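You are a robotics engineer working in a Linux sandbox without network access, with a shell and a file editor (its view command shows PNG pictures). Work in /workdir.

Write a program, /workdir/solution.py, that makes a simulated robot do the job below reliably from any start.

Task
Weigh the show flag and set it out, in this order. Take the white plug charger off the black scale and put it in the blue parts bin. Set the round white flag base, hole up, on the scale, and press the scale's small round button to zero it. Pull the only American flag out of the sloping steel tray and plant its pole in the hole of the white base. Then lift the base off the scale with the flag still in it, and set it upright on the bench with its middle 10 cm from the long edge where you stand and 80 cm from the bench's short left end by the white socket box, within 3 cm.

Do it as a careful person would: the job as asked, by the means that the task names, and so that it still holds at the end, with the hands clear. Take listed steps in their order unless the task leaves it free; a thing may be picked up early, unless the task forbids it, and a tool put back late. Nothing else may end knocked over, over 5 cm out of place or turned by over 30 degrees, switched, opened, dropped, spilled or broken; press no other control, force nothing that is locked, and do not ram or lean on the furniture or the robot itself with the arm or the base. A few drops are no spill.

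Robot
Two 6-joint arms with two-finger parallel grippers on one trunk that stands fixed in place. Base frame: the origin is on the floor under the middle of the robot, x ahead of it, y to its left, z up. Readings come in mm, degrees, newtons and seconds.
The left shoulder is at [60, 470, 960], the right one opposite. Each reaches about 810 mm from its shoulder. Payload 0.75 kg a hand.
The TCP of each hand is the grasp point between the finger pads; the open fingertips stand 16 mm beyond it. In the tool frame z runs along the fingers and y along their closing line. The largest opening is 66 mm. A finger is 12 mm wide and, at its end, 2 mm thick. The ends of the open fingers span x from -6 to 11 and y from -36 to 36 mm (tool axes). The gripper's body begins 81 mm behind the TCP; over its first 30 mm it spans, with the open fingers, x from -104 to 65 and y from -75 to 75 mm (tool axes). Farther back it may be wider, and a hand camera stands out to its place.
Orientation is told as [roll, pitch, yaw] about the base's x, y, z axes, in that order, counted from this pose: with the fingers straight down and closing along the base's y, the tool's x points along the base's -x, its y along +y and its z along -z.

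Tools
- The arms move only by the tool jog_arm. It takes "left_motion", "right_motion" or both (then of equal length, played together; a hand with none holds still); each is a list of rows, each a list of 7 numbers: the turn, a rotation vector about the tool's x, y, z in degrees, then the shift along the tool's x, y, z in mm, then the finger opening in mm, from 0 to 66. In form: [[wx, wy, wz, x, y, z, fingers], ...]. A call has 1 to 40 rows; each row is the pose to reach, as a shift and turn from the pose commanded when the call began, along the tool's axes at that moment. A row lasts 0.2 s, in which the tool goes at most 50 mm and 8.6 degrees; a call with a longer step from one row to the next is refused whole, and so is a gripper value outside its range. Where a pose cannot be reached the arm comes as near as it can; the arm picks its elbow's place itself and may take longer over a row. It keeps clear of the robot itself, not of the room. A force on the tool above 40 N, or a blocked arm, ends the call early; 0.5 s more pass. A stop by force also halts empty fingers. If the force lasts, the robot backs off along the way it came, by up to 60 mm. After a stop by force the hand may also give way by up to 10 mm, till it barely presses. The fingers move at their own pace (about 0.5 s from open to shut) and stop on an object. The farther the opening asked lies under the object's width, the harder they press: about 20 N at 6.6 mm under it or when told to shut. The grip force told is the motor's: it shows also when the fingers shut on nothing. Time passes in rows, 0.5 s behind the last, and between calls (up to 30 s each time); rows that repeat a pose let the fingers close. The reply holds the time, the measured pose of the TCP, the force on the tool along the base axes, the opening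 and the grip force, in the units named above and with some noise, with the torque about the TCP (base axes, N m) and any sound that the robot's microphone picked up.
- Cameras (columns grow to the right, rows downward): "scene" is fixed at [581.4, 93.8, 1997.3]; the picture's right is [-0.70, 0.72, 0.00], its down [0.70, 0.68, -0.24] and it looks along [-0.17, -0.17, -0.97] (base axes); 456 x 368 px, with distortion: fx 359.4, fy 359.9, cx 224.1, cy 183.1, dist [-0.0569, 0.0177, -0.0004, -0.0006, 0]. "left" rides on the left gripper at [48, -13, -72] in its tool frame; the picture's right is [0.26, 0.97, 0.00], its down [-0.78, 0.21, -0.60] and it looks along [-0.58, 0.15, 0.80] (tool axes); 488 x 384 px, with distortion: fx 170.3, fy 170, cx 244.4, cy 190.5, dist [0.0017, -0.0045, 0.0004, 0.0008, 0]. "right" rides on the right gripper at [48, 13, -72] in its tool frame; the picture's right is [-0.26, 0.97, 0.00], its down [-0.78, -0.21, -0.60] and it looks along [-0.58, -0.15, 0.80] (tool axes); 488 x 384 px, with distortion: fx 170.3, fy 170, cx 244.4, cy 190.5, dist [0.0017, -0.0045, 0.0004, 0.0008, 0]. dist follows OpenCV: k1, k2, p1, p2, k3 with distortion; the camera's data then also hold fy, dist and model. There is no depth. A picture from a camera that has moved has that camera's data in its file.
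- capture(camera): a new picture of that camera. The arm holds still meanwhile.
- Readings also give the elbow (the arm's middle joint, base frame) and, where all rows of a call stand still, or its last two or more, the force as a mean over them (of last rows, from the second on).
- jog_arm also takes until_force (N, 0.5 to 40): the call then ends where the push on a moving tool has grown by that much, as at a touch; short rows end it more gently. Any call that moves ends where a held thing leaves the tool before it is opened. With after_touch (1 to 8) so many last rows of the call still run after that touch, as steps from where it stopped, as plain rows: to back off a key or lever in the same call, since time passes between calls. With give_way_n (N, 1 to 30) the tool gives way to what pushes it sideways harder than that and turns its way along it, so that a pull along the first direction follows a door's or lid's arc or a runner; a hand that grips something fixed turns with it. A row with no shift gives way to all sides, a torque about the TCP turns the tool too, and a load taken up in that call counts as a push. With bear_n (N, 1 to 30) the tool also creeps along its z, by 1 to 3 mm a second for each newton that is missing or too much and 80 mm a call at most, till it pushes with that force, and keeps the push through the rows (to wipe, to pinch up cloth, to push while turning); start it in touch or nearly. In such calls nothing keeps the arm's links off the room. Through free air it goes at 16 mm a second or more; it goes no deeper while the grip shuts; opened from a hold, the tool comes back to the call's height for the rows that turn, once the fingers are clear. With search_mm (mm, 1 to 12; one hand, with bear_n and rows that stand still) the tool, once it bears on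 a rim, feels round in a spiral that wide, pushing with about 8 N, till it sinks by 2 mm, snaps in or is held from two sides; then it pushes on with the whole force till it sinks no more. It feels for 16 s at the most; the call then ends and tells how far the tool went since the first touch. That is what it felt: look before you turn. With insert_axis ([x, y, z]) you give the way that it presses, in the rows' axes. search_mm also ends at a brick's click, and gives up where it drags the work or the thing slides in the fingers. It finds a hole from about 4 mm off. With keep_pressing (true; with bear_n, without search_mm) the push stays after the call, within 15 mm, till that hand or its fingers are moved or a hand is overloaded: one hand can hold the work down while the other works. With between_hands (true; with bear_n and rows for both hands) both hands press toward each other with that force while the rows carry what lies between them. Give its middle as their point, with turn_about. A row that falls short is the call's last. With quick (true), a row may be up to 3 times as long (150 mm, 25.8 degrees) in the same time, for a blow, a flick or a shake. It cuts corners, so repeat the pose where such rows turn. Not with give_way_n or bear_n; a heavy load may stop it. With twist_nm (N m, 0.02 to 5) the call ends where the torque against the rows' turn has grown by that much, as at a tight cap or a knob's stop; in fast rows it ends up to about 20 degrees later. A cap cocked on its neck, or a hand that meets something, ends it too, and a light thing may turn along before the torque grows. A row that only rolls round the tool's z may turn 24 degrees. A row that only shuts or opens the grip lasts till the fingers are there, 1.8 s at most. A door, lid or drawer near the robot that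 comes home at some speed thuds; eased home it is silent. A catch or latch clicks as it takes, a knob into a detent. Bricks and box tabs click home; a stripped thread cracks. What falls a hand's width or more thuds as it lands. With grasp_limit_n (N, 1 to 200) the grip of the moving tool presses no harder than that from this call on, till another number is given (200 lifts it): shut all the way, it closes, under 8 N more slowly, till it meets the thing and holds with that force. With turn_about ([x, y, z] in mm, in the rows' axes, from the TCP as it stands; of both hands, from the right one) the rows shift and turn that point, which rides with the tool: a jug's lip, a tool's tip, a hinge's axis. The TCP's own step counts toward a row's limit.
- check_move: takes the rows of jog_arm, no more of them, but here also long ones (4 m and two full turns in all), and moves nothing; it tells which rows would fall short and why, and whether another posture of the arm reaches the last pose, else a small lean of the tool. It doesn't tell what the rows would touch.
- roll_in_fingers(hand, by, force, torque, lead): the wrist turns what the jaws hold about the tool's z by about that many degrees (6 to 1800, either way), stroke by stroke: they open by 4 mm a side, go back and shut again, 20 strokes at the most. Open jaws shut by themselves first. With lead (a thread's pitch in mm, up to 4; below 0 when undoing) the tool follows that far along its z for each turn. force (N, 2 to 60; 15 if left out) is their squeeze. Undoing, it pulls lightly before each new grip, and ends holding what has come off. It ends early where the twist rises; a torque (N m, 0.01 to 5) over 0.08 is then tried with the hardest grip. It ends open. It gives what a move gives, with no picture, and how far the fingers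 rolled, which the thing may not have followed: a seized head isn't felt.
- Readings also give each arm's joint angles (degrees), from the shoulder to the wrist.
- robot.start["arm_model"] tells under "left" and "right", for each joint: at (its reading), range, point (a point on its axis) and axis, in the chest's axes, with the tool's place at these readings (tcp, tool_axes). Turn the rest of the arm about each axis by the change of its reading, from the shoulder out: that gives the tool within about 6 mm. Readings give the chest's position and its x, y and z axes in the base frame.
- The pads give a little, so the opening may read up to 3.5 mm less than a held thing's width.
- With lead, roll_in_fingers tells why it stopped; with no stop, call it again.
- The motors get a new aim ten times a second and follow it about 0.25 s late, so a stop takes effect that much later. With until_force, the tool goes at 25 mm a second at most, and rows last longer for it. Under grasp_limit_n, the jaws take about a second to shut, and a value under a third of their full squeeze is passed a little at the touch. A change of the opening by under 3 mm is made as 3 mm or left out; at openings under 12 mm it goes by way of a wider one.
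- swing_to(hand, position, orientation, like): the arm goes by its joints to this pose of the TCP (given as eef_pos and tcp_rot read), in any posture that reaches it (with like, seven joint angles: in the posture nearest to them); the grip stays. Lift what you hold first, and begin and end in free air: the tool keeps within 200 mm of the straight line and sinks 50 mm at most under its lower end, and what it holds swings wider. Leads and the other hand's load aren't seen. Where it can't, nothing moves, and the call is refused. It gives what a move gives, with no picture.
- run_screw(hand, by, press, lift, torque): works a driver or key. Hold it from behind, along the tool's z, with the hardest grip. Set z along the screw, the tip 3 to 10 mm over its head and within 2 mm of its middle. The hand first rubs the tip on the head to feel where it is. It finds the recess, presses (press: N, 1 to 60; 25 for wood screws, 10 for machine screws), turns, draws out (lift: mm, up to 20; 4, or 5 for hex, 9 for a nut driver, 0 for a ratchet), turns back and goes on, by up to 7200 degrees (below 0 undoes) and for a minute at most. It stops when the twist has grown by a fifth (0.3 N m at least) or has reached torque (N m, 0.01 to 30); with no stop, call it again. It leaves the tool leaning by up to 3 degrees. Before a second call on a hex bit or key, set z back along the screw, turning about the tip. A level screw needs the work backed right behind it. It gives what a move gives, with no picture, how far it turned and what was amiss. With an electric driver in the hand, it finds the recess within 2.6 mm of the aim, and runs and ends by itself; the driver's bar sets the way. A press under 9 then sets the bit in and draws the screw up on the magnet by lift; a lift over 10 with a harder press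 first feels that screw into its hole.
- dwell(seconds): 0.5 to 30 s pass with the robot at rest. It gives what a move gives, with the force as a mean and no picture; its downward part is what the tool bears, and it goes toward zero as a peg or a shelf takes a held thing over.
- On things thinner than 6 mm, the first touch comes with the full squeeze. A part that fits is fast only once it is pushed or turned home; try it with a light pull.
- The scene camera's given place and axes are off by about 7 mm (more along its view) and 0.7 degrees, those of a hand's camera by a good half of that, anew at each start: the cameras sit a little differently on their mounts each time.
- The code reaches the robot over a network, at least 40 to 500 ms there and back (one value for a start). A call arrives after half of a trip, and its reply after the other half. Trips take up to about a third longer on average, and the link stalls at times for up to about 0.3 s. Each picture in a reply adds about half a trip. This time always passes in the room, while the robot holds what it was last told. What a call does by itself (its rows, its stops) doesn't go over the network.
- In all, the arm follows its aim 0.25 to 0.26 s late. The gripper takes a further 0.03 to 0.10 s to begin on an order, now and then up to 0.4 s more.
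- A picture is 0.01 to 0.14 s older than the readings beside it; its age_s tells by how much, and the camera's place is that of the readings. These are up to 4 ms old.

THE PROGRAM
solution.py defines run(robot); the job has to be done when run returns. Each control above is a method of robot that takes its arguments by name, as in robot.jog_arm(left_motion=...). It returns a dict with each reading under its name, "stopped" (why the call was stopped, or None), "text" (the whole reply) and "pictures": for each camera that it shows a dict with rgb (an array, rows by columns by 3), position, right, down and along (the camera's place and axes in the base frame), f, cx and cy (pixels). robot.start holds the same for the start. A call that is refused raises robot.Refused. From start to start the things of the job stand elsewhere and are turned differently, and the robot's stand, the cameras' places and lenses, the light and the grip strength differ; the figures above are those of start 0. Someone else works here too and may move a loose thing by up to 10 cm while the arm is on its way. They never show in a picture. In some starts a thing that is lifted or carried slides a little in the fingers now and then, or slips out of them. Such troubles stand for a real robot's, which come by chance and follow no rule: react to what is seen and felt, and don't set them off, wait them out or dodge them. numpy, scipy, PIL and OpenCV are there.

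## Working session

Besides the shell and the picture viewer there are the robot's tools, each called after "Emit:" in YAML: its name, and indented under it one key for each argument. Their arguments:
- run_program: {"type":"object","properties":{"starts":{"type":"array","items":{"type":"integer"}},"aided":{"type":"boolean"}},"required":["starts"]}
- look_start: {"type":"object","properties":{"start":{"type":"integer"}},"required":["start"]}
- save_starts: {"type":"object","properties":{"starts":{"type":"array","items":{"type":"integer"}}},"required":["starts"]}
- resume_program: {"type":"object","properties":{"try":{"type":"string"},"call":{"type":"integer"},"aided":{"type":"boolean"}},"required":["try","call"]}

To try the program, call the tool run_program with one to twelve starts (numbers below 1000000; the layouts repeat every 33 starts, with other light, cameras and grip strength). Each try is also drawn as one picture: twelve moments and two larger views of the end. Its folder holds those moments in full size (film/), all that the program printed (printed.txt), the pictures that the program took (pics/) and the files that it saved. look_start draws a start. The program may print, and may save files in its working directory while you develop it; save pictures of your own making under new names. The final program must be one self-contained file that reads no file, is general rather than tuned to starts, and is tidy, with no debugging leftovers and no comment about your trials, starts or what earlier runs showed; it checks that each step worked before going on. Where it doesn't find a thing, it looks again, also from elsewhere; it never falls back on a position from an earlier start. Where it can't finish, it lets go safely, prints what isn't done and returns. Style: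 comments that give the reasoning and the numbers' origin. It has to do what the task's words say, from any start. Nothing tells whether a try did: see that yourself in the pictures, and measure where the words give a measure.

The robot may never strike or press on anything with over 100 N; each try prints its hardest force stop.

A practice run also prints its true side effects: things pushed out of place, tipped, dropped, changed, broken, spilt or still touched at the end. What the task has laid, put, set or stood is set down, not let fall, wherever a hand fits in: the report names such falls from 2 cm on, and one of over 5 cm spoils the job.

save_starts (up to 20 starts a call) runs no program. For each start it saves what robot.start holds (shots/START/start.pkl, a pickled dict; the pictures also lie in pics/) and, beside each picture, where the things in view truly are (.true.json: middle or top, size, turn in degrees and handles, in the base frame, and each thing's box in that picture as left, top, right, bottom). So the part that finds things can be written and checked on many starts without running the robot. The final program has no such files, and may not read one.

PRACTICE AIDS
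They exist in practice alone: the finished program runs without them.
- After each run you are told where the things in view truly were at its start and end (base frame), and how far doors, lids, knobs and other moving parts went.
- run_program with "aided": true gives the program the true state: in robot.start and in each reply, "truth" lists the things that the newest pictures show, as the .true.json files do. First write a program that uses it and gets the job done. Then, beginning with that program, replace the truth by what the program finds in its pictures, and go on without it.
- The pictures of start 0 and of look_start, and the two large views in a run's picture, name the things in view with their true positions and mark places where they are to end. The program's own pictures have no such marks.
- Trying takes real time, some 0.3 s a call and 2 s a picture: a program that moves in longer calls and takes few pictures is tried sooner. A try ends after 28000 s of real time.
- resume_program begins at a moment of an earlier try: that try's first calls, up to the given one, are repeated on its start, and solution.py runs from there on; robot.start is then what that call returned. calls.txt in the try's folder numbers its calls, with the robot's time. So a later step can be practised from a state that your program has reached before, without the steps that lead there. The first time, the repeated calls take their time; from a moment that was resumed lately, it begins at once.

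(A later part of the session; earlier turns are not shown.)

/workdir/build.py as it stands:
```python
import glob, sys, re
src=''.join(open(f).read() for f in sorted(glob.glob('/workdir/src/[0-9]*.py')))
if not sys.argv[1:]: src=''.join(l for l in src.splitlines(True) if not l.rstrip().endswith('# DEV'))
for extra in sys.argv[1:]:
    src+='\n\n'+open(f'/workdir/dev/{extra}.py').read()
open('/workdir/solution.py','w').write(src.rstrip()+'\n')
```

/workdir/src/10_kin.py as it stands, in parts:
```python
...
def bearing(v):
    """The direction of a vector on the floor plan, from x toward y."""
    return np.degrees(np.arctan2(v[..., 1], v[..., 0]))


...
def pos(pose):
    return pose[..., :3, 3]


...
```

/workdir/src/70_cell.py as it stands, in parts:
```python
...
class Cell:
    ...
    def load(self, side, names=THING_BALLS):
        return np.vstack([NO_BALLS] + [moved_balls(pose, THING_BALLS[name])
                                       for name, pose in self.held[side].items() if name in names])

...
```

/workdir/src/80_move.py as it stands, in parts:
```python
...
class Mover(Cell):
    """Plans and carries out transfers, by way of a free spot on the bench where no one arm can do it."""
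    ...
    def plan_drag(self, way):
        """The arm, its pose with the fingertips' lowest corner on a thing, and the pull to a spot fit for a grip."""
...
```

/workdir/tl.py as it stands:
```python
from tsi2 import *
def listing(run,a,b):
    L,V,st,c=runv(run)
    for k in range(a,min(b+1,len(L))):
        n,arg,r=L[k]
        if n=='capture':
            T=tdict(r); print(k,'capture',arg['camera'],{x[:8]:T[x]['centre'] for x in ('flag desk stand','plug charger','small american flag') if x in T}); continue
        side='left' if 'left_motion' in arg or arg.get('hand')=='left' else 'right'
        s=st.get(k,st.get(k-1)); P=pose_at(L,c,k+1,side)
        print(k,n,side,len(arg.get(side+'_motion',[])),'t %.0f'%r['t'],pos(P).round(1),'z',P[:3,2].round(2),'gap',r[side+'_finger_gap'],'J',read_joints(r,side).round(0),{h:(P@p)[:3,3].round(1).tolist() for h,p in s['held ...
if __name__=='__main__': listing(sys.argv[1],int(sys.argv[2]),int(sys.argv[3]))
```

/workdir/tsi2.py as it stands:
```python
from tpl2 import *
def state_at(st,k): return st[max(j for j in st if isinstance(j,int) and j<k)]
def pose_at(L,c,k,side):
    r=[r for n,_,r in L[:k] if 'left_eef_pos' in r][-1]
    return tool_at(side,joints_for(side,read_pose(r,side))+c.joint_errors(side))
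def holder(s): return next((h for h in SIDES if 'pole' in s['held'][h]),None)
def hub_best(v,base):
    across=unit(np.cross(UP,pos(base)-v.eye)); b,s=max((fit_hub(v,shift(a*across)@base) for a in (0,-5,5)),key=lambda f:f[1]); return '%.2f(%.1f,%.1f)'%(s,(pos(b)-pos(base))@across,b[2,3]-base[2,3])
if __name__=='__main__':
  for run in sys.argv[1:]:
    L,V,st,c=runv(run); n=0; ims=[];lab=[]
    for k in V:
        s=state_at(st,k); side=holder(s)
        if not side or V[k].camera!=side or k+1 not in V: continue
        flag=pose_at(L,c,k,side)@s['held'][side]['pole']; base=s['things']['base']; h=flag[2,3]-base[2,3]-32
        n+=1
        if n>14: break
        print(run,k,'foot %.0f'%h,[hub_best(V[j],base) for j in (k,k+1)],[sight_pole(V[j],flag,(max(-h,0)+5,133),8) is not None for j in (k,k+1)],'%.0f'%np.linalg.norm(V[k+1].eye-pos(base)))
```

Emit:
run_program:
  starts: [2,29,30,35]
  aided: true

```text
start 2: the program ran to its end; ended at 452 s after 202 calls; force stops 0; side effects: none; picture: runs/033_start2/film.png
truly, at the start (base frame, mm): plug charger middle [446.0, 120.0, 820.0], turned 90.0 degrees; parts bin middle [390.0, 308.0, 822.0], turned 102.0 degrees; flag desk stand middle [622.0, -69.0, 806.0], turned 126.0 degrees; kitchen scale pan top [474.0, 100.0, 808.0], turned -90.0 degrees; kitchen scale tare button middle [370.0, 45.0, 809.0], slid to -0.0 (shut 0.0, open 2.0); small american flag middle [539.0, -380.0, 1082.0], turned -57.0 degrees; white stand's hole top [622.0, -69.0, 797.0], turned 126.0 degrees; demo bench top [710.0, 60.0, 790.0], turned 90.0 degrees; flag cloth middle [500.0, -428.0, 1110.0], its own corners [[541.0, -386.0, 1093.0], [463.0, -461.0, 1035.0], [428.0, -397.0, 1094.0], [540.0, -410.0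, 1191.0]], 41% lying open; degreaser spray middle [410.0, 650.0, 925.0], turned -70.0 degrees; sponge bowl middle [410.0, 475.0, 815.0], turned 90.0 degrees; washer middle [361.0, 324.0, 795.0], turned -168.0 degrees; nut middle [405.0, 334.0, 798.0], turned -168.0 degrees; bolt middle [393.0, 293.0, 803.0], turned -168.0 degrees
truly, at the end (base frame, mm): plug charger middle [385.0, 322.0, 809.0], turned 101.0 degrees; parts bin middle [390.0, 308.0, 822.0], turned 102.0 degrees; flag desk stand middle [435.0, -56.0, 806.0], turned 95.0 degrees; kitchen scale pan top [474.0, 100.0, 808.0], turned -90.0 degrees; kitchen scale tare button middle [370.0, 45.0, 809.0], slid to -0.0 (shut 0.0, open 2.0); small american flag middle [440.0, -60.0, 937.0], turned 23.0 degrees; white stand's hole top [435.0, -56.0, 797.0], turned 95.0 degrees; demo bench top [710.0, 60.0, 790.0], turned 90.0 degrees; degreaser spray middle [410.0, 650.0, 925.0], turned -70.0 degrees; sponge bowl middle [410.0, 475.0, 815.0], turned 90.0 degrees
truly, parts that move: kitchen scale tare button slides from 0 (shut) to 2 (open) mm: -0 at the start, -0 to 2 on the way, -0 at the end; degreaser spray trigger turns from 0 (shut) to 20 (open) degrees: -0 at the start, -0 to -0 on the way, -0 at the end; turntable plate turns from 0 (shut) to 360 (open) degrees: 0.3 at the start, 0.3 to 0.3 on the way, 0.3 at the end
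== [61] survey
white 1820
== [82] charger_to_bin
== [103] base_to_scale
   [113] heard: click
zero 0.93188614
== [118] zero_scale
 pull 0 pull 9 pull 18 pull 25   foot 1 -2.4   foot 1 0.2
   sight base [-1.81  0.95] foot [1.47 0.69] rise 0.2 hi -0.5 dist 173 cross 93  -0.9 0.2/-0.4>-0.6
   sight base [0.82 0.14] foot [ 0.51 -0.16] rise -0.2 hi -0.6 dist 174 cross 92  0.6 0.3/-4.6>-9.3  0.1 0.1/-22.0>-24.6
   deep 2 [array([ 0.24, -0.29, 22.92]), array([ 0.23, -1.91, 23.86])]
== [176] plant_flag
goal miss [-1.24 -1.5   0.  ]
== [200] set_out
The job is done.
calls 202 pics 58 cpu 14

start 29: the program ran to its end; ended at 473 s after 225 calls; force stops 0; side effects: none; picture: runs/033_start29/film.png
truly, at the start (base frame, mm): plug charger middle [530.0, 7.0, 820.0], turned 90.0 degrees; parts bin middle [480.0, 137.0, 822.0], turned -90.0 degrees; flag desk stand middle [507.0, -175.0, 806.0], turned -177.0 degrees; kitchen scale pan top [558.0, -13.0, 808.0], turned -90.0 degrees; kitchen scale tare button middle [454.0, -68.0, 809.0], slid to -0.0 (shut 0.0, open 2.0); small american flag middle [589.0, -530.0, 1082.0], turned -57.0 degrees; white stand's hole top [507.0, -175.0, 797.0], turned -177.0 degrees; demo bench top [760.0, -90.0, 790.0], turned 90.0 degrees; degreaser spray trigger middle [447.0, 534.0, 1015.0], turned to -0.0 degrees (shut 0.0, open 20.0); degreaser spray middle [460.0, 500.0, 925.0], turned -70.0 degrees; flag cloth middle [550.0, -578.0, 1110.0], its own corners [[591.0, -536.0, 1093.0], [513.0, -611.0, 1035.0], [478.0, -547.0, 1094.0], [590.0, -560.0, 1191.0]], 41% lying open; sponge bowl middle [460.0, 325.0, 815.0], turned 90.0 degrees
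truly, at the end (base frame, mm): plug charger middle [490.0, 149.0, 814.0], turned 70.0 degrees; parts bin middle [480.0, 137.0, 822.0], turned -90.0 degrees; flag desk stand middle [486.0, -204.0, 806.0], turned 148.0 degrees; kitchen scale pan top [558.0, -13.0, 808.0], turned -90.0 degrees; kitchen scale tare button middle [454.0, -68.0, 809.0], slid to -0.0 (shut 0.0, open 2.0); small american flag middle [487.0, -210.0, 937.0], turned 8.0 degrees; white stand's hole top [486.0, -204.0, 797.0], turned 148.0 degrees; demo bench top [760.0, -90.0, 790.0], turned 90.0 degrees; degreaser spray middle [460.0, 500.0, 925.0], turned -70.0 degrees; flag cloth middle [497.0, -258.0, 969.0], its own corners [[491.0, -210.0, 949.0], [512.0, -306.0, 895.0], [431.0, -288.0, 939.0], [492.0, -216.0, 1051.0]], 48% lying open
truly, parts that move: kitchen scale tare button slides from 0 (shut) to 2 (open) mm: -0 at the start, -0 to 2 on the way, -0 at the end; degreaser spray trigger turns from 0 (shut) to 20 (open) degrees: -0 at the start, -0 to -0 on the way, -0 at the end; turntable plate turns from 0 (shut) to 360 (open) degrees: 0.3 at the start, 0.3 to 0.3 on the way, 0.3 at the end
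== [59] survey
white 2089
== [78] charger_to_bin
   look_for base
== [107] base_to_scale
   [114] heard: click
zero 0.2071214
zero 0.9396952
== [121] zero_scale
   look_for base
 pull -0 pull 9 pull 17 pull 24 pull 31   foot 1 -0.9   foot 1 -2.5
   sight base [2.48 1.36] foot [0.59 0.2 ] rise 1.1 hi -1.0 dist 175 cross 94  0.6 -0.6/-0.2>-0.2
   sight base [-0.33 -0.48] foot [-0.21 -0.37] rise -0.2 hi -0.7 dist 176 cross 93  -0.1 0.4/-0.6>-0.2
   sight base [1.32 0.79] foot [0.22 0.1 ] rise 0.6 hi -1.0 dist 175 cross 94  -0.5 -1.0/1.0>0.2
   sight base [ 0.18 -0.04] foot [-0.3   0.27] rise -0.0 hi -1.4 dist 176 cross 92  0.7 -0.6/-3.7>-7.4  0.1 -0.5/-20.7>-23.8
   deep 1 [array([-0.03, -0.96, 22.79]), array([-0.53, -1.12, 23.  ])]
== [203] plant_flag
goal miss [-0.05  1.38  0.  ]
== [222] set_out
The job is done.
calls 225 pics 65 cpu 14

start 30: the program ran to its end; ended at 432 s after 186 calls; force stops 0; side effects: none; picture: runs/033_start30/film.png
truly, at the start (base frame, mm): plug charger middle [499.0, -30.0, 820.0], turned 90.0 degrees; parts bin middle [473.0, 151.0, 822.0], turned -104.0 degrees; flag desk stand middle [649.0, -199.0, 806.0], turned -161.0 degrees; kitchen scale pan top [527.0, -50.0, 808.0], turned -90.0 degrees; kitchen scale tare button middle [423.0, -105.0, 809.0], slid to -0.0 (shut 0.0, open 2.0); small american flag middle [589.0, -530.0, 1082.0], turned -57.0 degrees; white stand's hole top [649.0, -199.0, 797.0], turned -161.0 degrees; demo bench top [760.0, -90.0, 790.0], turned 90.0 degrees; degreaser spray trigger middle [447.0, 535.0, 1015.0], turned to -0.0 degrees (shut 0.0, open 20.0); degreaser spray middle [460.0, 500.0, 925.0], turned -70.0 degrees; flag cloth middle [550.0, -577.0, 1110.0], its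 own corners [[592.0, -536.0, 1093.0], [514.0, -611.0, 1035.0], [478.0, -547.0, 1094.0], [590.0, -560.0, 1191.0]], 41% lying open; sponge bowl middle [460.0, 325.0, 815.0], turned 90.0 degrees
truly, at the end (base frame, mm): plug charger middle [478.0, 153.0, 815.0], turned 73.0 degrees; parts bin middle [473.0, 151.0, 822.0], turned -104.0 degrees; flag desk stand middle [487.0, -204.0, 806.0], turned -162.0 degrees; kitchen scale pan top [527.0, -50.0, 808.0], turned -90.0 degrees; kitchen scale tare button middle [423.0, -105.0, 809.0], slid to -0.0 (shut 0.0, open 2.0); small american flag middle [492.0, -207.0, 937.0], turned 5.0 degrees; white stand's hole top [487.0, -204.0, 797.0], turned -162.0 degrees; demo bench top [760.0, -90.0, 790.0], turned 90.0 degrees; degreaser spray middle [460.0, 500.0, 925.0], turned -70.0 degrees; flag cloth middle [501.0, -254.0, 970.0], its own corners [[497.0, -207.0, 949.0], [511.0, -305.0, 897.0], [433.0, -280.0, 942.0], [502.0, -210.0, 1050.0]], 47% lying open
truly, parts that move: kitchen scale tare button slides from 0 (shut) to 2 (open) mm: -0 at the start, -0 to 2 on the way, -0 at the end; degreaser spray trigger turns from 0 (shut) to 20 (open) degrees: -0 at the start, -0 to -0 on the way, -0 at the end; turntable plate turns from 0 (shut) to 360 (open) degrees: 0.3 at the start, 0.3 to 0.3 on the way, 0.3 at the end
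== [59] survey
white 2044
== [79] charger_to_bin
== [100] base_to_scale
   [108] heard: click
zero 0.9427693
== [113] zero_scale
 pull -0 pull 7 pull 14 pull 22 pull 30   foot 1 2.6   foot 1 -2.0
   sight base [1.42 0.59] foot [ 0.08 -0.15] rise 0.4 hi -0.4 dist 176 cross 87  -0.0 0.5/-3.8>-6.7  1.3 0.4/-21.8>-24.2
   deep 1 [array([-0.45, -0.67, 23.72]), array([ 1.33, -1.84, 23.69])]
== [165] plant_flag
goal miss [1.49 0.85 0.  ]
== [182] set_out
The job is done.
calls 186 pics 56 cpu 13

start 35: the program ran to its end; ended at 506 s after 215 calls; force stops 1, the hardest at 40 N; side effects: none; picture: runs/033_start35/film.png
truly, at the start (base frame, mm): plug charger middle [446.0, 120.0, 820.0], turned 90.0 degrees; parts bin middle [390.0, 308.0, 822.0], turned 102.0 degrees; flag desk stand middle [622.0, -69.0, 806.0], turned 126.0 degrees; kitchen scale pan top [474.0, 100.0, 808.0], turned -90.0 degrees; kitchen scale tare button middle [370.0, 45.0, 809.0], slid to -0.0 (shut 0.0, open 2.0); small american flag middle [539.0, -380.0, 1082.0], turned -57.0 degrees; white stand's hole top [622.0, -69.0, 797.0], turned 126.0 degrees; demo bench top [710.0, 60.0, 790.0], turned 90.0 degrees; flag cloth middle [500.0, -428.0, 1110.0], its own corners [[541.0, -386.0, 1093.0], [463.0, -461.0, 1035.0], [428.0, -397.0, 1094.0], [540.0, -410.0, 1191.0]], 41% lying open; locating pin middle [524.0, -518.0, 951.0], turned 90.0 degrees; locating pin middle [524.0, -534.0, 947.0], turned 90.0 degrees; locating pin middle [524.0, -550.0, 943.0], turned 90.0 degrees; locating pin middle [524.0, -566.0, 939.0], turned 90.0 degrees; degreaser spray middle [410.0, 650.0, 925.0], turned -70.0 degrees; sponge bowl middle [410.0, 475.0, 815.0], turned 90.0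 degrees; washer middle [361.0, 324.0, 795.0], turned -168.0 degrees
truly, at the end (base frame, mm): plug charger middle [392.0, 323.0, 815.0], turned 103.0 degrees; parts bin middle [390.0, 308.0, 822.0], turned 102.0 degrees; flag desk stand middle [436.0, -55.0, 806.0], turned 95.0 degrees; kitchen scale pan top [474.0, 100.0, 808.0], turned -90.0 degrees; kitchen scale tare button middle [370.0, 45.0, 809.0], slid to -0.0 (shut 0.0, open 2.0); small american flag middle [440.0, -59.0, 937.0], turned 28.0 degrees; white stand's hole top [436.0, -55.0, 797.0], turned 95.0 degrees; demo bench top [710.0, 60.0, 790.0], turned 90.0 degrees; degreaser spray middle [410.0, 650.0, 925.0], turned -70.0 degrees; sponge bowl middle [410.0, 475.0, 815.0], turned 90.0 degrees
truly, parts that move: kitchen scale tare button slides from 0 (shut) to 2 (open) mm: -0 at the start, -0 to 2 on the way, -0 at the end; degreaser spray trigger turns from 0 (shut) to 20 (open) degrees: -0 at the start, -0 to -0 on the way, -0 at the end; turntable plate turns from 0 (shut) to 360 (open) degrees: 0.3 at the start, 0.3 to 0.3 on the way, 0.3 at the end
== [64] survey
   look_for charger
Setback: the charger has been moved.
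white 1811
== [98] charger_to_bin
   [112] STOP stopped in row 5 (right hand): the force on the tool passed its limit at 40 N (the readings are from after the
== [121] base_to_scale
   [134] heard: click
zero 0.92109364
== [139] zero_scale
 pull 0 pull 6 pull 12 pull 19 pull 26   foot 1 -2.0   foot 1 -0.5
   sight base [-2.1   0.25] foot [-2.39 -0.56] rise 0.7 hi 0.3 dist 173 cross 94  -0.0 1.0/-2.7>-6.5  -1.0 -1.2/-21.3>-23.5
   deep 1 [array([-0.85, -0.95, 23.74]), array([-0.58, -0.87, 22.66])]
== [187] plant_flag
goal miss [ 0.96 -0.88  0.  ]
== [212] set_out
The job is done.
calls 215 pics 61 cpu 14
```

```bash
cd /workdir && export OMP_NUM_THREADS=1 && python tl.py 033_start35 102 118 | cut -c1-190; python - <<'E'
import pickle
L=pickle.load(open('/workdir/runs/033_start35/log.pkl','rb')); print(L[112][2]['text'][:900])
for k in range(104,116): print(k,L[k][2].get('right_ft_force'))
E
python tgr.py 033
```

```text
102 jog_arm right 20 t 287 [ 514.4 -409.6 1317.7] z [ 0.94 -0.18 -0.3 ] gap 66.0 J [ 19. -10.  78. -36.  49.  98.] {}
103 jog_arm right 24 t 293 [574.5 -73.3 853.7] z [ 0.79  0.08 -0.61] gap 66.0 J [ 46.  47.  72. -61.  36.  90.] {}
104 capture right {'flag des': [622.0, -69.0, 806.0], 'plug cha': [392.0, 323.0, 815.0], 'small am': [539.0, -380.0, 1082.0]}
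105 capture scene {'flag des': [622.0, -69.0, 806.0], 'plug cha': [392.0, 323.0, 815.0], 'small am': [539.0, -380.0, 1082.0]}
106 jog_arm right 8 t 295 [598.3 -73.1 835.5] z [ 0.78  0.07 -0.62] gap 66.0 J [ 44.  52.  65. -58.  35.  86.] {}
107 jog_arm right 7 t 298 [619.2 -71.  818.2] z [ 0.78  0.07 -0.62] gap 66.0 J [ 43.  58.  57. -55.  35.  82.] {}
108 jog_arm right 1 t 299 [620.3 -71.3 819.8] z [ 0.79  0.07 -0.61] gap 17.6 J [ 43.  58.  57. -56.  36.  83.] {'base': [620.8, -71.5, 790.0]}
109 jog_arm right 7 t 301 [620.5 -71.7 843.8] z [ 0.79  0.07 -0.62] gap 17.6 J [ 43.  55.  57. -52.  37.  79.] {'base': [620.9, -71.9, 814.0]}
110 capture right {'flag des': [618.0, -70.0, 830.0], 'plug cha': [392.0, 323.0, 815.0], 'small am': [539.0, -380.0, 1082.0]}
111 jog_arm right 14 t 304 [539.3  43.4 857.5] z [ 0.78  0.11 -0.62] gap 17.6 J [ 56.  63.  39. -46.  51.  75.] {'base': [539.7, 43.2, 827.7]}
112 jog_arm right 12 t 306 [529.1  51.4 857.3] z [ 0.77  0.15 -0.62] gap 17.6 J [ 56.  62.  41. -47.  49.  74.] {'base': [529.5, 51.1, 827.5]}
113 swing_to right 0 t 307 [530.5  50.7 859. ] z [ 0.77  0.14 -0.62] gap 17.6 J [ 56.  62.  41. -46.  49.  74.] {'base': [530.8, 50.5, 829.3]}
114 jog_arm right 20 t 312 [473.1  97.2 860.4] z [ 0.71  0.32 -0.62] gap 17.6 J [ 61.  57.  50. -46.  39.  70.] {'base': [473.4, 96.8, 830.6]}
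115 capture right {'flag des': [471.0, 98.0, 846.0], 'plug cha': [392.0, 323.0, 815.0], 'small am': [539.0, -380.0, 1082.0]}
116 capture scene {'flag des': [470.0, 98.0, 846.0], 'plug cha': [392.0, 323.0, 815.0], 'small am': [539.0, -380.0, 1082.0]}
117 jog_arm right 4 t 314 [471.5  98.8 848. ] z [ 0.71  0.33 -0.62] gap 17.5 J [ 61.  58.  50. -47.  38.  72.] {'base': [471.8, 98.7, 818.2]}
118 jog_arm right 4 t 315 [471.2  98.5 838.4] z [ 0.71  0.34 -0.61] gap 17.5 J [ 61.  59.  51. -49.  36.  74.] {'base': [471.6, 98.7, 808.6]}
t: 306.0
left_eef_pos: [244.9, 507.5, 1218.1]
left_tcp_rot: [2.3, -23.9, 8.0]
left_ft_force: [2.1, -0.5, 4.9]
left_wrist_torque: [-0.06, 0.4, -0.01]
left_finger_gap: 45.8
left_gripper_force: 0.0
left_joint angles: [-9.9, -38.5, 0.0, 94.3, -1.5, 100.4, -2.0]
left_elbow: [-78.1, 445.9, 1232.1]
right_eef_pos: [533.0, 44.5, 852.2]
right_tcp_rot: [6.4, -49.1, 2.1]
right_ft_force: [-16.8, -26.7, 2.7]
right_wrist_torque: [0.33, 0.04, 0.25]
right_finger_gap: 17.6
right_gripper_force: 22.7
right_joint angles: [56.4, 61.7, 0.0, 41.3, -46.6, 48.6, 74.3]
right_elbow: [222.1, -227.0, 1049.8]
right joints allow a turn about the tool's z of: [100.0, -250.0]
chest position: [0.1, 0.2, 960.0]
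chest axes: [[1.0, 0.0, 0.0], [0.0, 1.0, 0.0], [0.0, 0.0, 1.0]]
stops so far: 1, the hardest at 40 N
stopped in row 5 (right hand): the force on the tool passed its limit at 40 N (the readings are from after the sto
104 None
105 None
106 [-18.1, -16.5, 6.3]
107 [-19.2, -18.1, 5.5]
108 [-14.0, -15.0, 5.2]
109 [14.0, 15.4, -10.5]
110 None
111 [-19.3, -30.5, 2.8]
112 [-16.8, -26.7, 2.7]
113 [-8.0, -15.3, 0.6]
114 [15.8, 31.2, -7.3]
115 None
033_start2 92 r tilt 52 noted fwd -2.5 side 0.3 h 28.4 | true fwd -4.7 side -1.1 | moved 1.1 1.1 gap 17.5 [17.5, 17.5] F 18.5
033_start2 192 l tilt 58 noted fwd -3.7 side 1.2 h 26.9 | true fwd -4.6 side -1.1 | moved 0.4 -0.4 gap 18.5 [18.2, 18.2] F 26.8
033_start29 92 r tilt 42 noted fwd -2.0 side 0.3 h 30.0 | true fwd -2.8 side 1.8 | moved 2.1 0.9 gap 23.8 [16.2, 16.2] F 32.9
033_start29 214 r tilt 58 noted fwd -3.1 side -0.7 h 27.4 | true fwd -5.9 side 1.4 | moved -0.2 0.3 gap 18.4 [18.4, 18.4] F 25.0
033_start30 89 r tilt 30 noted fwd 0.1 side -0.3 h 30.7 | true fwd 6.1 side -3.1 | moved 1.3 0.7 gap 18.6 [18.2, 18.2] F 22.6
033_start30 174 r tilt 58 noted fwd -2.3 side 0.8 h 28.9 | true fwd 3.7 side 1.1 | moved 0.4 -0.0 gap 24.0 [24.0, 24.0] F 23.5
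033_start35 108 r tilt 52 noted fwd -1.5 side 0.6 h 28.2 | true fwd -3.0 side -1.7 | moved 1.1 1.6 gap 17.6 [17.6, 17.6] F 22.1
033_start35 202 l tilt 58 noted fwd -3.1 side -0.4 h 28.0 | true fwd -4.2 side -2.8 | moved 0.3 0.1 gap 18.2 [18.1, 18.0] F 33.0
```

```bash
cd /workdir && cat > dev/t12.py <<'E'
import os
_RUN, _KEY = '033_start2', 61
_pt = Mover.plan_transfer; _fs = Mover.free_spots; _done = set()
def _pt2(self, way, destination):
    if way.names not in _done:
        _done.add(way.names); self._far = pos(self.things[way.names[0]]); return ()
    self._far = None
    return _pt(self, way, destination)
def _fs2(self, names):
    s = _fs(self, names)
    return s if getattr(self, '_far', None) is None else s[np.linalg.norm(s - self._far, axis=1) > 45]
_dn = Mover.draw_nearer
def _dn2(self, way):
    side, tool, pull = self.plan_drag(way); p = pos(self.things[way.names[0]]).copy(); y = bearing(self.things[way.names[0]][:3, 0])
    _dn(self, way); print('DRAG', way.names, side, 'tilt %.0f' % np.degrees(np.arccos(-tool[2, 2])), 'az %.0f' % bearing(tool[:3, 2]), pull, 'got', pos(self.things[way.names[0]]) - p, 'yaw %.0f' % (bearing(self.things[way.names[0]][:3, 0]) - y))
Mover.plan_transfer = _pt2; Mover.free_spots = _fs2; Mover.draw_nearer = _dn2
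E
python build.py state t12 log
```

```text
(no output)
```

Emit:
run_program:
  starts: [2,17]
  aided: true

```text
start 2: the program ran to its end; ended at 641 s after 321 calls; force stops 0; side effects: none; picture: runs/034_start2/film.png
truly, at the start (base frame, mm): plug charger middle [446.0, 120.0, 820.0], turned 90.0 degrees; parts bin middle [390.0, 308.0, 822.0], turned 102.0 degrees; flag desk stand middle [622.0, -69.0, 806.0], turned 126.0 degrees; kitchen scale pan top [474.0, 100.0, 808.0], turned -90.0 degrees; kitchen scale tare button middle [370.0, 45.0, 809.0], slid to -0.0 (shut 0.0, open 2.0); small american flag middle [539.0, -380.0, 1082.0], turned -57.0 degrees; white stand's hole top [622.0, -69.0, 797.0], turned 126.0 degrees; demo bench top [710.0, 60.0, 790.0], turned 90.0 degrees; flag cloth middle [500.0, -428.0, 1110.0], its own corners [[541.0, -386.0, 1093.0], [463.0, -461.0, 1035.0], [428.0, -397.0, 1094.0], [540.0, -410.0, 1191.0]], 41% lying open; degreaser spray middle [410.0, 650.0, 925.0], turned -70.0 degrees; sponge bowl middle [410.0, 475.0, 815.0], turned 90.0 degrees; washer middle [361.0, 324.0, 795.0], turned -168.0 degrees; nut middle [405.0, 334.0, 798.0], turned -168.0 degrees; bolt middle [393.0, 293.0, 803.0], turned -168.0 degrees
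truly, at the end (base frame, mm): plug charger middle [387.0, 319.0, 814.0], turned 100.0 degrees; parts bin middle [390.0, 308.0, 822.0], turned 102.0 degrees; flag desk stand middle [436.0, -56.0, 806.0], turned 94.0 degrees; kitchen scale pan top [474.0, 100.0, 808.0], turned -90.0 degrees; kitchen scale tare button middle [370.0, 45.0, 809.0], slid to -0.0 (shut 0.0, open 2.0); small american flag middle [433.0, -60.0, 937.0], turned 23.0 degrees; white stand's hole top [436.0, -56.0, 797.0], turned 94.0 degrees; demo bench top [710.0, 60.0, 790.0], turned 90.0 degrees; degreaser spray middle [410.0, 650.0, 925.0], turned -70.0 degrees; sponge bowl middle [410.0, 475.0, 815.0], turned 90.0 degrees
truly, parts that move: kitchen scale tare button slides from 0 (shut) to 2 (open) mm: -0 at the start, -0 to 2 on the way, -0 at the end; degreaser spray trigger turns from 0 (shut) to 20 (open) degrees: -0 at the start, -0 to -0 on the way, -0 at the end; turntable plate turns from 0 (shut) to 360 (open) degrees: 0.3 at the start, 0.3 to 0.3 on the way, 0.3 at the end
== [61] survey
   look_for charger
DRAG ('charger',) left tilt 35 az 10 [-27.94  37.91   0.  ] got [-28.04  36.05   0.  ] yaw -0
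white 1920
== [92] charger_to_bin
   look_for base
DRAG ('base',) right tilt 52 az 0 [-56.11  -9.03   0.  ] got [-0.05  0.15  0.  ] yaw 0
== [135] base_to_scale
   [145] heard: click
zero 0.9302743
== [150] zero_scale
 pull 0 pull 7 pull 14 pull 21 pull 29   foot 1 -0.9   foot 1 1.2
   sight base [-0.86  0.02] foot [3.14 0.78] rise -1.9 hi -0.4 dist 174 cross 93  0.3 0.2/-0.0>-0.4
   sight base [-0.24 -0.75] foot [-0.02  0.14] rise -0.2 hi -0.2 dist 174 cross 93  0.6 0.3/-0.6>-0.3
   sight base [-0.01  1.01] foot [-0.51  0.26] rise 0.2 hi -0.6 dist 173 cross 94  -0.4 0.9/-0.3>-0.3
   sight base [0.6  0.61] foot [ 0.46 -0.29] rise -0.5 hi -0.3 dist 173 cross 93  -0.4 0.5/-0.9>-0.9
   sight base [0.84 0.71] foot [-0.17 -0.02] rise 0.1 hi -0.4 dist 173 cross 93  -0.4 -0.5/-0.1>-1.1
   sight base [0.62 0.09] foot [-0.02 -0.1 ] rise 0.3 hi -0.6 dist 173 cross 93  -1.2 0.2/-0.7>-0.5
   sight base [1.07 1.17] foot [0.03 0.3 ] rise -0.0 hi -0.8 dist 172 cross 92  2.4 0.8/-0.9>-0.9
   sight base [-1.14 -0.37] foot [-0.91 -0.38] rise 0.1 hi -0.4 dist 172 cross 93  -0.7 -0.2/-0.3>-0.8
   sight base [-0.35 -1.77] foot [0.86 0.07] rise -0.0 hi -0.3 dist 174 cross 94  0.2 1.4/-0.5>-0.5   look_for base

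   sight base [-0.19 -0.14] foot [-1.8  -0.69] rise 0.8 hi -0.0 dist 151 cross 95  -0.4 0.3/-4.4>-7.6  0.3 0.0/-21.6>-23.8
   deep 2 [array([-1.  , -2.17, 24.22]), array([-0.22, -1.99, 23.45])]
== [277] plant_flag
   look_for base
DRAG ('base', 'pole', 'cloth') left tilt 52 az -110 [42.45 17.41  0.  ] got [0.89 0.17 0.  ] yaw 0
goal miss [ 0.44 -1.69  0.  ]
== [319] set_out
The job is done.
calls 321 pics 86 cpu 21

start 17: the program ran to its end; ended at 575 s after 250 calls; force stops 0; side effects: none; picture: runs/034_start17/film.png
truly, at the start (base frame, mm): plug charger middle [598.0, 70.0, 820.0], turned 90.0 degrees; parts bin middle [455.0, 221.0, 822.0], turned 103.0 degrees; flag desk stand middle [617.0, -126.0, 806.0], turned -108.0 degrees; kitchen scale pan top [626.0, 50.0, 808.0], turned -90.0 degrees; kitchen scale tare button middle [522.0, -5.0, 809.0], slid to -0.0 (shut 0.0, open 2.0); small american flag middle [589.0, -430.0, 1082.0], turned -57.0 degrees; white stand's hole top [617.0, -126.0, 797.0], turned -108.0 degrees; demo bench top [760.0, 10.0, 790.0], turned 90.0 degrees; degreaser spray trigger middle [447.0, 634.0, 1015.0], turned to -0.0 degrees (shut 0.0, open 20.0); degreaser spray middle [460.0, 600.0, 925.0], turned -70.0 degrees; sponge bowl middle [460.0, 425.0, 815.0], turned 90.0 degrees; washer middle [426.0, 237.0, 795.0], turned -167.0 degrees
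truly, at the end (base frame, mm): plug charger middle [442.0, 231.0, 809.0], turned 108.0 degrees; parts bin middle [455.0, 221.0, 822.0], turned 103.0 degrees; flag desk stand middle [481.0, -104.0, 806.0], turned -110.0 degrees; kitchen scale pan top [626.0, 50.0, 808.0], turned -90.0 degrees; kitchen scale tare button middle [522.0, -5.0, 809.0], slid to -0.0 (shut 0.0, open 2.0); small american flag middle [483.0, -110.0, 937.0], turned 17.0 degrees; white stand's hole top [481.0, -104.0, 797.0], turned -110.0 degrees; demo bench top [760.0, 10.0, 790.0], turned 90.0 degrees
truly, parts that move: kitchen scale tare button slides from 0 (shut) to 2 (open) mm: -0 at the start, -0 to 2 on the way, -0 at the end; degreaser spray trigger turns from 0 (shut) to 20 (open) degrees: -0 at the start, -0 to -0 on the way, -0 at the end; turntable plate turns from 0 (shut) to 360 (open) degrees: 0.3 at the start, 0.3 to 0.3 on the way, 0.3 at the end
== [59] survey
   look_for charger
DRAG ('charger',) left tilt 45 az -5 [-27.68  38.02   0.  ] got [ 0.97 -0.46  0.  ] yaw 0
white 1664
== [97] charger_to_bin
   look_for base
Setback: the base has been moved.
== [134] base_to_scale
   [142] heard: click
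zero 0.05242892
zero 0.78101546
== [150] zero_scale
 pull 0 pull 5 pull 10 pull 17 pull 26   foot 1 0.5   foot 1 -1.5
   sight base [-2.53  0.2 ] foot [-0.41 -0.4 ] rise 0.2 hi 0.2 dist 177 cross 92  -0.1 -0.6/-3.7>-6.9  -1.3 -1.8/-20.5>-23.1
   deep 1 [array([ 0.22,  0.23, 24.27]), array([ 0.78,  0.12, 23.5 ])]
== [200] plant_flag
   look_for base
DRAG ('base', 'pole', 'cloth') left tilt 52 az -5 [-32.65  35.74   0.  ] got [-1.33  1.36  0.  ] yaw 0
goal miss [-4.06  1.65  0.  ]
== [248] set_out
The job is done.
calls 250 pics 70 cpu 16
```

```bash
cd /workdir; ls; wc -l src/*.py; ls runs 2>/dev/null | tail -20; cat build.py
```

```text
S.py
allthings.py
ba1.py
ba2.py
ba3.py
ba5.pkl
build.py
cal1.py
cal8.pkl
common.py
dev
ds
ed.py
feas.py
feas2.py
fr.py
mk.py
p5.pkl
p5b.pkl
pics
runs
sheet.py
shots
solution.py
src
start0
tab.py
tb.py
tbc.py
tbin.py
tc.py
tc2.py
tc3.py
tc4.py
tcreep.py
td.py
tdeep.py
tdeep2.py
tdisp.py
tent.py
tf.py
tf2.py
tf3.py
tfe2.py
tfe3.py
tfe4.py
tfeas.py
tft.py
tg.py
tgr.py
tgr2.py
tgr3.py
th.py
th2.py
th3.py
tl.py
tmask.py
tmoved.py
tms.py
tmv.py
toff.py
tp.py
tp2.py
tpf.py
tpl.py
tpl2.py
tpy.py
tpy2.py
tq.py
ts.py
ts2.py
tshape.py
tsi.py
tsi2.py
tslip.py
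tsw.py
twh.py
v
vw.py
   158 src/10_kin.py
   268 src/20_world.py
   152 src/30_view.py
   323 src/35_find.py
   155 src/40_calib.py
   185 src/50_arm.py
   260 src/70_cell.py
   240 src/80_move.py
   285 src/85_flag.py
   199 src/90_job.py
  2225 total
030_start17
030_start19
030_start21
030_start22
030_start24
030_start8
031_start17
031_start21
031_start25
031_start29
031_start30
031_start31
031_start32
032_start29
033_start2
033_start29
033_start30
033_start35
034_start17
034_start2
import glob, sys, re
src=''.join(open(f).read() for f in sorted(glob.glob('/workdir/src/[0-9]*.py')))
if not sys.argv[1:]: src=''.join(l for l in src.splitlines(True) if not l.rstrip().endswith('# DEV'))
for extra in sys.argv[1:]:
    src+='\n\n'+open(f'/workdir/dev/{extra}.py').read()
open('/workdir/solution.py','w').write(src.rstrip()+'\n')
```

```bash
cd /workdir; cat src/80_move.py
```

```text
# ---------------------------------------------------------------------------------------------
# Picking things up and setting them down
# ---------------------------------------------------------------------------------------------

HOVER = 55.0                # how far before a grip the hand stops for a last look
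EMPTY = 0.9                 # on nothing the fingers read as ordered; shut on the flag's pole, 1.5 mm more at least
DRAG_OPENING = 14.0         # two fingertips this far apart keep a thing from swinging round
HEADINGS = turn("z", np.arange(0, 360, 5))


@dataclass
class Handling:
    """The ways to pick a thing up."""

    names: tuple            # the thing, and what comes along with it
    grips: np.ndarray       # tool poses in its own axes
    guises: np.ndarray      # poses, in its own axes, that the fingers may take it to have
    penalties: np.ndarray   # what each guise costs
    width: float            # between the fingers
    release: float          # the opening that lets it go
    round: bool             # whether any heading is as good as another
    ledge: tuple            # where fingertips can drag it by: how far before its middle, and how high


def charger_handling():
    """Across its body, from either end; if need be a little off its middle or askew."""
    azimuth, tilt, roll = combos([0, 180], [0, 12, 24, 35, 45, 55], [0, 180])
    askew, along = combos([0, -10, 10, -20, 20], [0, -6, 6])
    return Handling(("charger",), backed(raised(aim(azimuth, tilt, roll), 15), 4),
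                    shift(np.outer(along, [1, 0, 0])) @ turn("z", askew), (askew / 10) ** 2 + abs(along) / 30,
                    CHARGER_WIDTH, 46, False, (6, 24))


def base_handling(with_flag):
    """By its hub, as the disc is wider than the hand opens. Past a flag the hand has to lean far.

    The fingertips reach some 9 mm beyond the hub's axis; short of that, they squeeze it out forward.
    """
    tilts = np.array([58, 63] if with_flag else [15, 30, 42, 52, 60])
    grips = backed(shift([4, 0, 24]) @ aim(0 * tilts, tilts), 8)
    return Handling(("base", "pole", "cloth") if with_flag else ("base",), grips,
                    HEADINGS, np.zeros(len(HEADINGS)), 22, 56, True, (25, 6))


def flip_costs(side, tools, joints):
    """What it costs to get between tool poses and a posture: a wrist that has to flip over makes a wide detour."""
    return np.nan_to_num(np.abs(joints_for(side, tools) - joints)[..., 3]) / 60


@dataclass
class Destination:
    """Where a thing may be set down."""

    poses: np.ndarray
    costs: np.ndarray
    lift: float             # from how high it is lowered
    final: bool = True


class Mover(Cell):
    """Plans and carries out transfers, by way of a free spot on the bench where no one arm can do it."""

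    def site_strain(self, side, way, poses, lift, taking):
        """The strain, for each pose of a thing and each grip, of taking it up or setting it down."""
        space = self.space(side, way.names[:2] if taking else way.names, WIDE if taking else way.release, True)
        tools = poses[..., None, :, :] @ way.grips
        strain = space.line_strain(tools, lift * UP)
        if taking or way.round:
            free = np.isfinite(strain)
            strain[free] = np.maximum(strain[free], space.approach_strain(tools[free], HOVER))
        return strain

    def taking_costs(self, way, poses):
        """For each arm, each pose of a thing and each grip, the cost of taking it up in its best guise."""
        guises = poses[..., None, :, :] @ way.guises
        return np.array([(self.site_strain(side, way, guises, 30, True) + way.penalties[:, None]).min(-2)
                         for side in SIDES])

    def setting_costs(self, side, way, destination):
        return self.site_strain(side, way, destination.poses, destination.lift, False) + destination.costs[:, None]

    def crowding(self, poses, names):
        """How near things at each of these poses come to others on the bench: about 1 where they touch."""
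        balls = moved_balls(poses, np.vstack([THING_BALLS[name] for name in names]))
        room = self.space("left", names, planning=True).gaps(balls.reshape(-1, 4))[1:].min(0)
        return np.exp(-room.reshape(balls.shape[:-1]).min(-1) / 20)

    def free_spots(self, names):
        """Spots on the bench's front strip and on the scale's pan with room for a thing and the fingers round it."""
        strip = apply(self.bench, level_grid((55, 340), (-930, -350), 0, 35).reshape(-1, 3))
        pan = apply(self.things["scale"], level_grid((-38, 60), (-48, 49), SCALE_HEIGHT, 32).reshape(-1, 3))
        return np.vstack([spots[self.space("left", (*names, support), planning=True)
                                .gaps(np.c_[spots + 30 * UP, np.zeros(len(spots))])[1:].min(0) > 55]
                          for spots, support in ((strip, "bench"), (pan, "scale"))])

    def stopovers(self, way, destination):
        """Free spots, each at the cost of going on from there with the better arm; the bench is preferred."""
        spots = self.free_spots(way.names)
        spots = spots[np.argsort(np.linalg.norm(spots[:, :2] - [450, 0], axis=1))[:36]]     # both arms reach there
        poses = shift(spots)[:, None] @ HEADINGS[::1 if way.round else 3]
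        onward = np.min([(self.site_strain(side, way, poses, 30, True)
                          + self.setting_costs(side, way, destination).min(0)).min(-1) for side in SIDES], 0)
        if way.round:
            onward[:] = onward.min(1, keepdims=True, initial=np.inf)
        onward += 1 + 2 * (spots[:, 2:] > BENCH_TOP + 1)
        useful = np.isfinite(onward)
        return Destination(poses[useful], onward[useful], 30, final=False)

    def plan_transfer(self, way, destination):
        """The arm, the grip (as a handling with only that one) and the place for a thing's next move, if any."""
        taking, best = self.taking_costs(way, self.things[way.names[0]]), (np.inf,)
        for direct in (True, False):
            place = destination if direct else self.stopovers(way, destination)
            costs = self.varied(taking + [self.setting_costs(side, way, place).min(0, initial=np.inf) for side in SIDES])
            if costs.min() < best[0]:
                side, grip = cheapest(costs)
                best = costs.min(), SIDES[side], replace(way, grips=way.grips[[grip]]), place
            if best[0] < 6:     # no way with a stopover costs less
                break
        return best[1:]

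    def plan_drag(self, way):
        """The arm, its pose with the fingertips' lowest corner on a thing, and the pull to a spot fit for a grip."""
        pose = self.things[way.names[0]]
        pulls = self.free_spots(way.names) - pos(pose)
        pulls = pulls[(np.abs(pulls[:, 2]) < 5) & (np.linalg.norm(pulls, axis=1) < 110)]
        onward = self.taking_costs(way, shift(pulls) @ pose).min((0, 2)) + np.linalg.norm(pulls, axis=1) / 40
        azimuth, tilt = combos(np.arange(0, 360, 5), [35, 45, 52, 58, 64])
        tools = (shift(pos(pose)) @ turn("z", azimuth) @ shift([-way.ledge[0], 0, way.ledge[1]])
                 @ aim(0, tilt) @ shift([-8.5, 0, -16]))
        spaces = [self.space(side, way.names[:1], DRAG_OPENING, True) for side in SIDES]
        costs = self.varied([[space.line_strain(tools, 40 * UP) + space.line_strain(tools, pull) + cost
                              for pull, cost in zip(pulls, onward)] for space in spaces])
        if not np.isfinite(costs).any():
            raise Setback(f"no arm can move the {way.names[0]} from where it is")
        side, pull, tool = cheapest(costs)
        return SIDES[side], tools[tool], pulls[pull]

    def draw_nearer(self, way):
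        """Drags a thing that no hand can grip where it stands; the fingertips reach some 30 mm farther than a grip."""
        side, tool, pull = self.plan_drag(way)
        arm, name = self.arms[side], way.names[0]
        self.park(OTHER[side])
        arm.fingers(WIDE)
        self.travel(side, raised(tool, 40))
        tool = self.make_sure(side, name) @ tool
        arm.fingers(DRAG_OPENING)
        arm.settle(raised(tool, 6), 2)
        self.lost.add(name)
        for pose in (tool, shift(pull) @ tool):
            arm.glide(raised(pose, -4))     # the soft arm then bears with a few newtons
        arm.glide(raised(arm.pose, 40))
        self.relocate(name, shift(pull) @ self.things[name])
        arm.fingers(WIDE)
        self.look_for(name)

    def take(self, side, way, destination):
        """Grips a thing, in the one way given and ready for its destination, and lifts it a little."""
        arm, name = self.arms[side], way.names[0]
        self.park(OTHER[side])
        arm.fingers(WIDE)
        guises = self.things[name] @ way.guises
        costs = self.site_strain(side, way, guises, 30, True)[:, 0] + way.penalties
        last = destination.poses[np.argmin(self.setting_costs(side, way, destination))] @ way.grips[0]
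        costs += flip_costs(side, guises @ way.grips[0], joints_for(side, last))
        tool = guises[np.argmin(self.varied(costs))] @ way.grips[0]
        self.travel(side, backed(tool, HOVER))
        tool = self.make_sure(side, name) @ tool
        arm.settle(backed(tool, 25), 2)
        arm.settle(tool, 2)
        arm.fingers(way.width - 11)     # the full squeeze; shut, they would snap onto the pole if the base slipped
        if not -6 < arm.width - way.width < 8:
            raise Setback(f"the fingers shut to {arm.width:.0f} mm, not on the {name}")
        self.attach(side, way.names)
        arm.glide(raised(arm.pose, 30))
        if name == "base" and has_tipped(self.link.view(side), arm.pose @ self.held[side][name], arm.pose):
            arm.glide(tool)
            arm.fingers(way.release)
            self.detach(side)
            raise Setback("the base tips in the fingers")

    def set_down(self, side, way, destination, support=None):
        """Carries what a hand holds to the best place of a destination, lowers it and lets go."""
        arm, name = self.arms[side], way.names[0]
        way = replace(way, grips=inverse(self.held[side][name])[None])
        costs = self.setting_costs(side, way, destination)[:, 0]
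        if not np.isfinite(costs).any():
            raise Setback(f"the {side} arm cannot set the {name} down there")
        tools = destination.poses @ way.grips[0]
        costs += np.linalg.norm(turn_of(inverse(arm.pose) @ tools), axis=1) / 200 + flip_costs(side, tools, arm.joints)
        tool = tools[np.argmin(self.varied(costs))]
        self.carry(side, raised(tool, destination.lift))
        if support:
            tool = self.make_sure(side, support) @ tool
        arm.settle(raised(tool, 12), 2)
        if abs(arm.width - way.width) > 8:
            raise Setback(f"the {name} is no longer between the fingers")
        arm.glide(raised(tool, -1.5))       # the soft arm then rests it with a newton or two
        arm.fingers(way.release)
        self.detach(side)
        arm.glide(backed(tool, HOVER) if way.round else raised(tool, destination.lift))

    def bring(self, way, destination, support=None):
        """Moves a thing to a destination, from where it stands or from the hand that holds it."""
        name = way.names[0]
        for _ in range(4):
            side, place = self.holder(name), destination
            if side is None:
                plan = self.plan_transfer(way, destination)
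                if not plan:
                    self.draw_nearer(way)
                    continue
                side, chosen, place = plan
                self.take(side, chosen, place)
            else:
                chosen = replace(way, grips=inverse(self.held[side][name])[None])
                if not np.isfinite(self.setting_costs(side, chosen, place)).any():
                    place = self.stopovers(way, destination)
            self.set_down(side, way, place, support if place.final else None)
            if place.final:
                return side
            self.park(side)
        raise Setback(f"the {name} gets no nearer to its place")

    def recover(self):
        """After a setback: notes what has left the fingers, and draws empty hands clear."""
        for side, arm in self.arms.items():
            held = self.held[side]
            if held and arm.width < arm.gap + EMPTY:
                self.detach(side)
                self.lost.update(held)
            if not self.held[side] and self.bench is not None:
                arm.fingers(max(arm.gap, min(arm.width + 25, WIDE)))
                ways = [backed(arm.pose, HOVER), raised(arm.pose, HOVER), raised(backed(arm.pose, 35), 35)]
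                room = [self.space(side).clearance(joints_for(side, blend(arm.pose, way, [0, .3, .6, 1]))) for way in ways]
                best = int(np.argmax([along[1:].sum() for along in room]))
                if room[best][0] < min(15, room[best][-1]):
                    arm.glide(ways[best])
```

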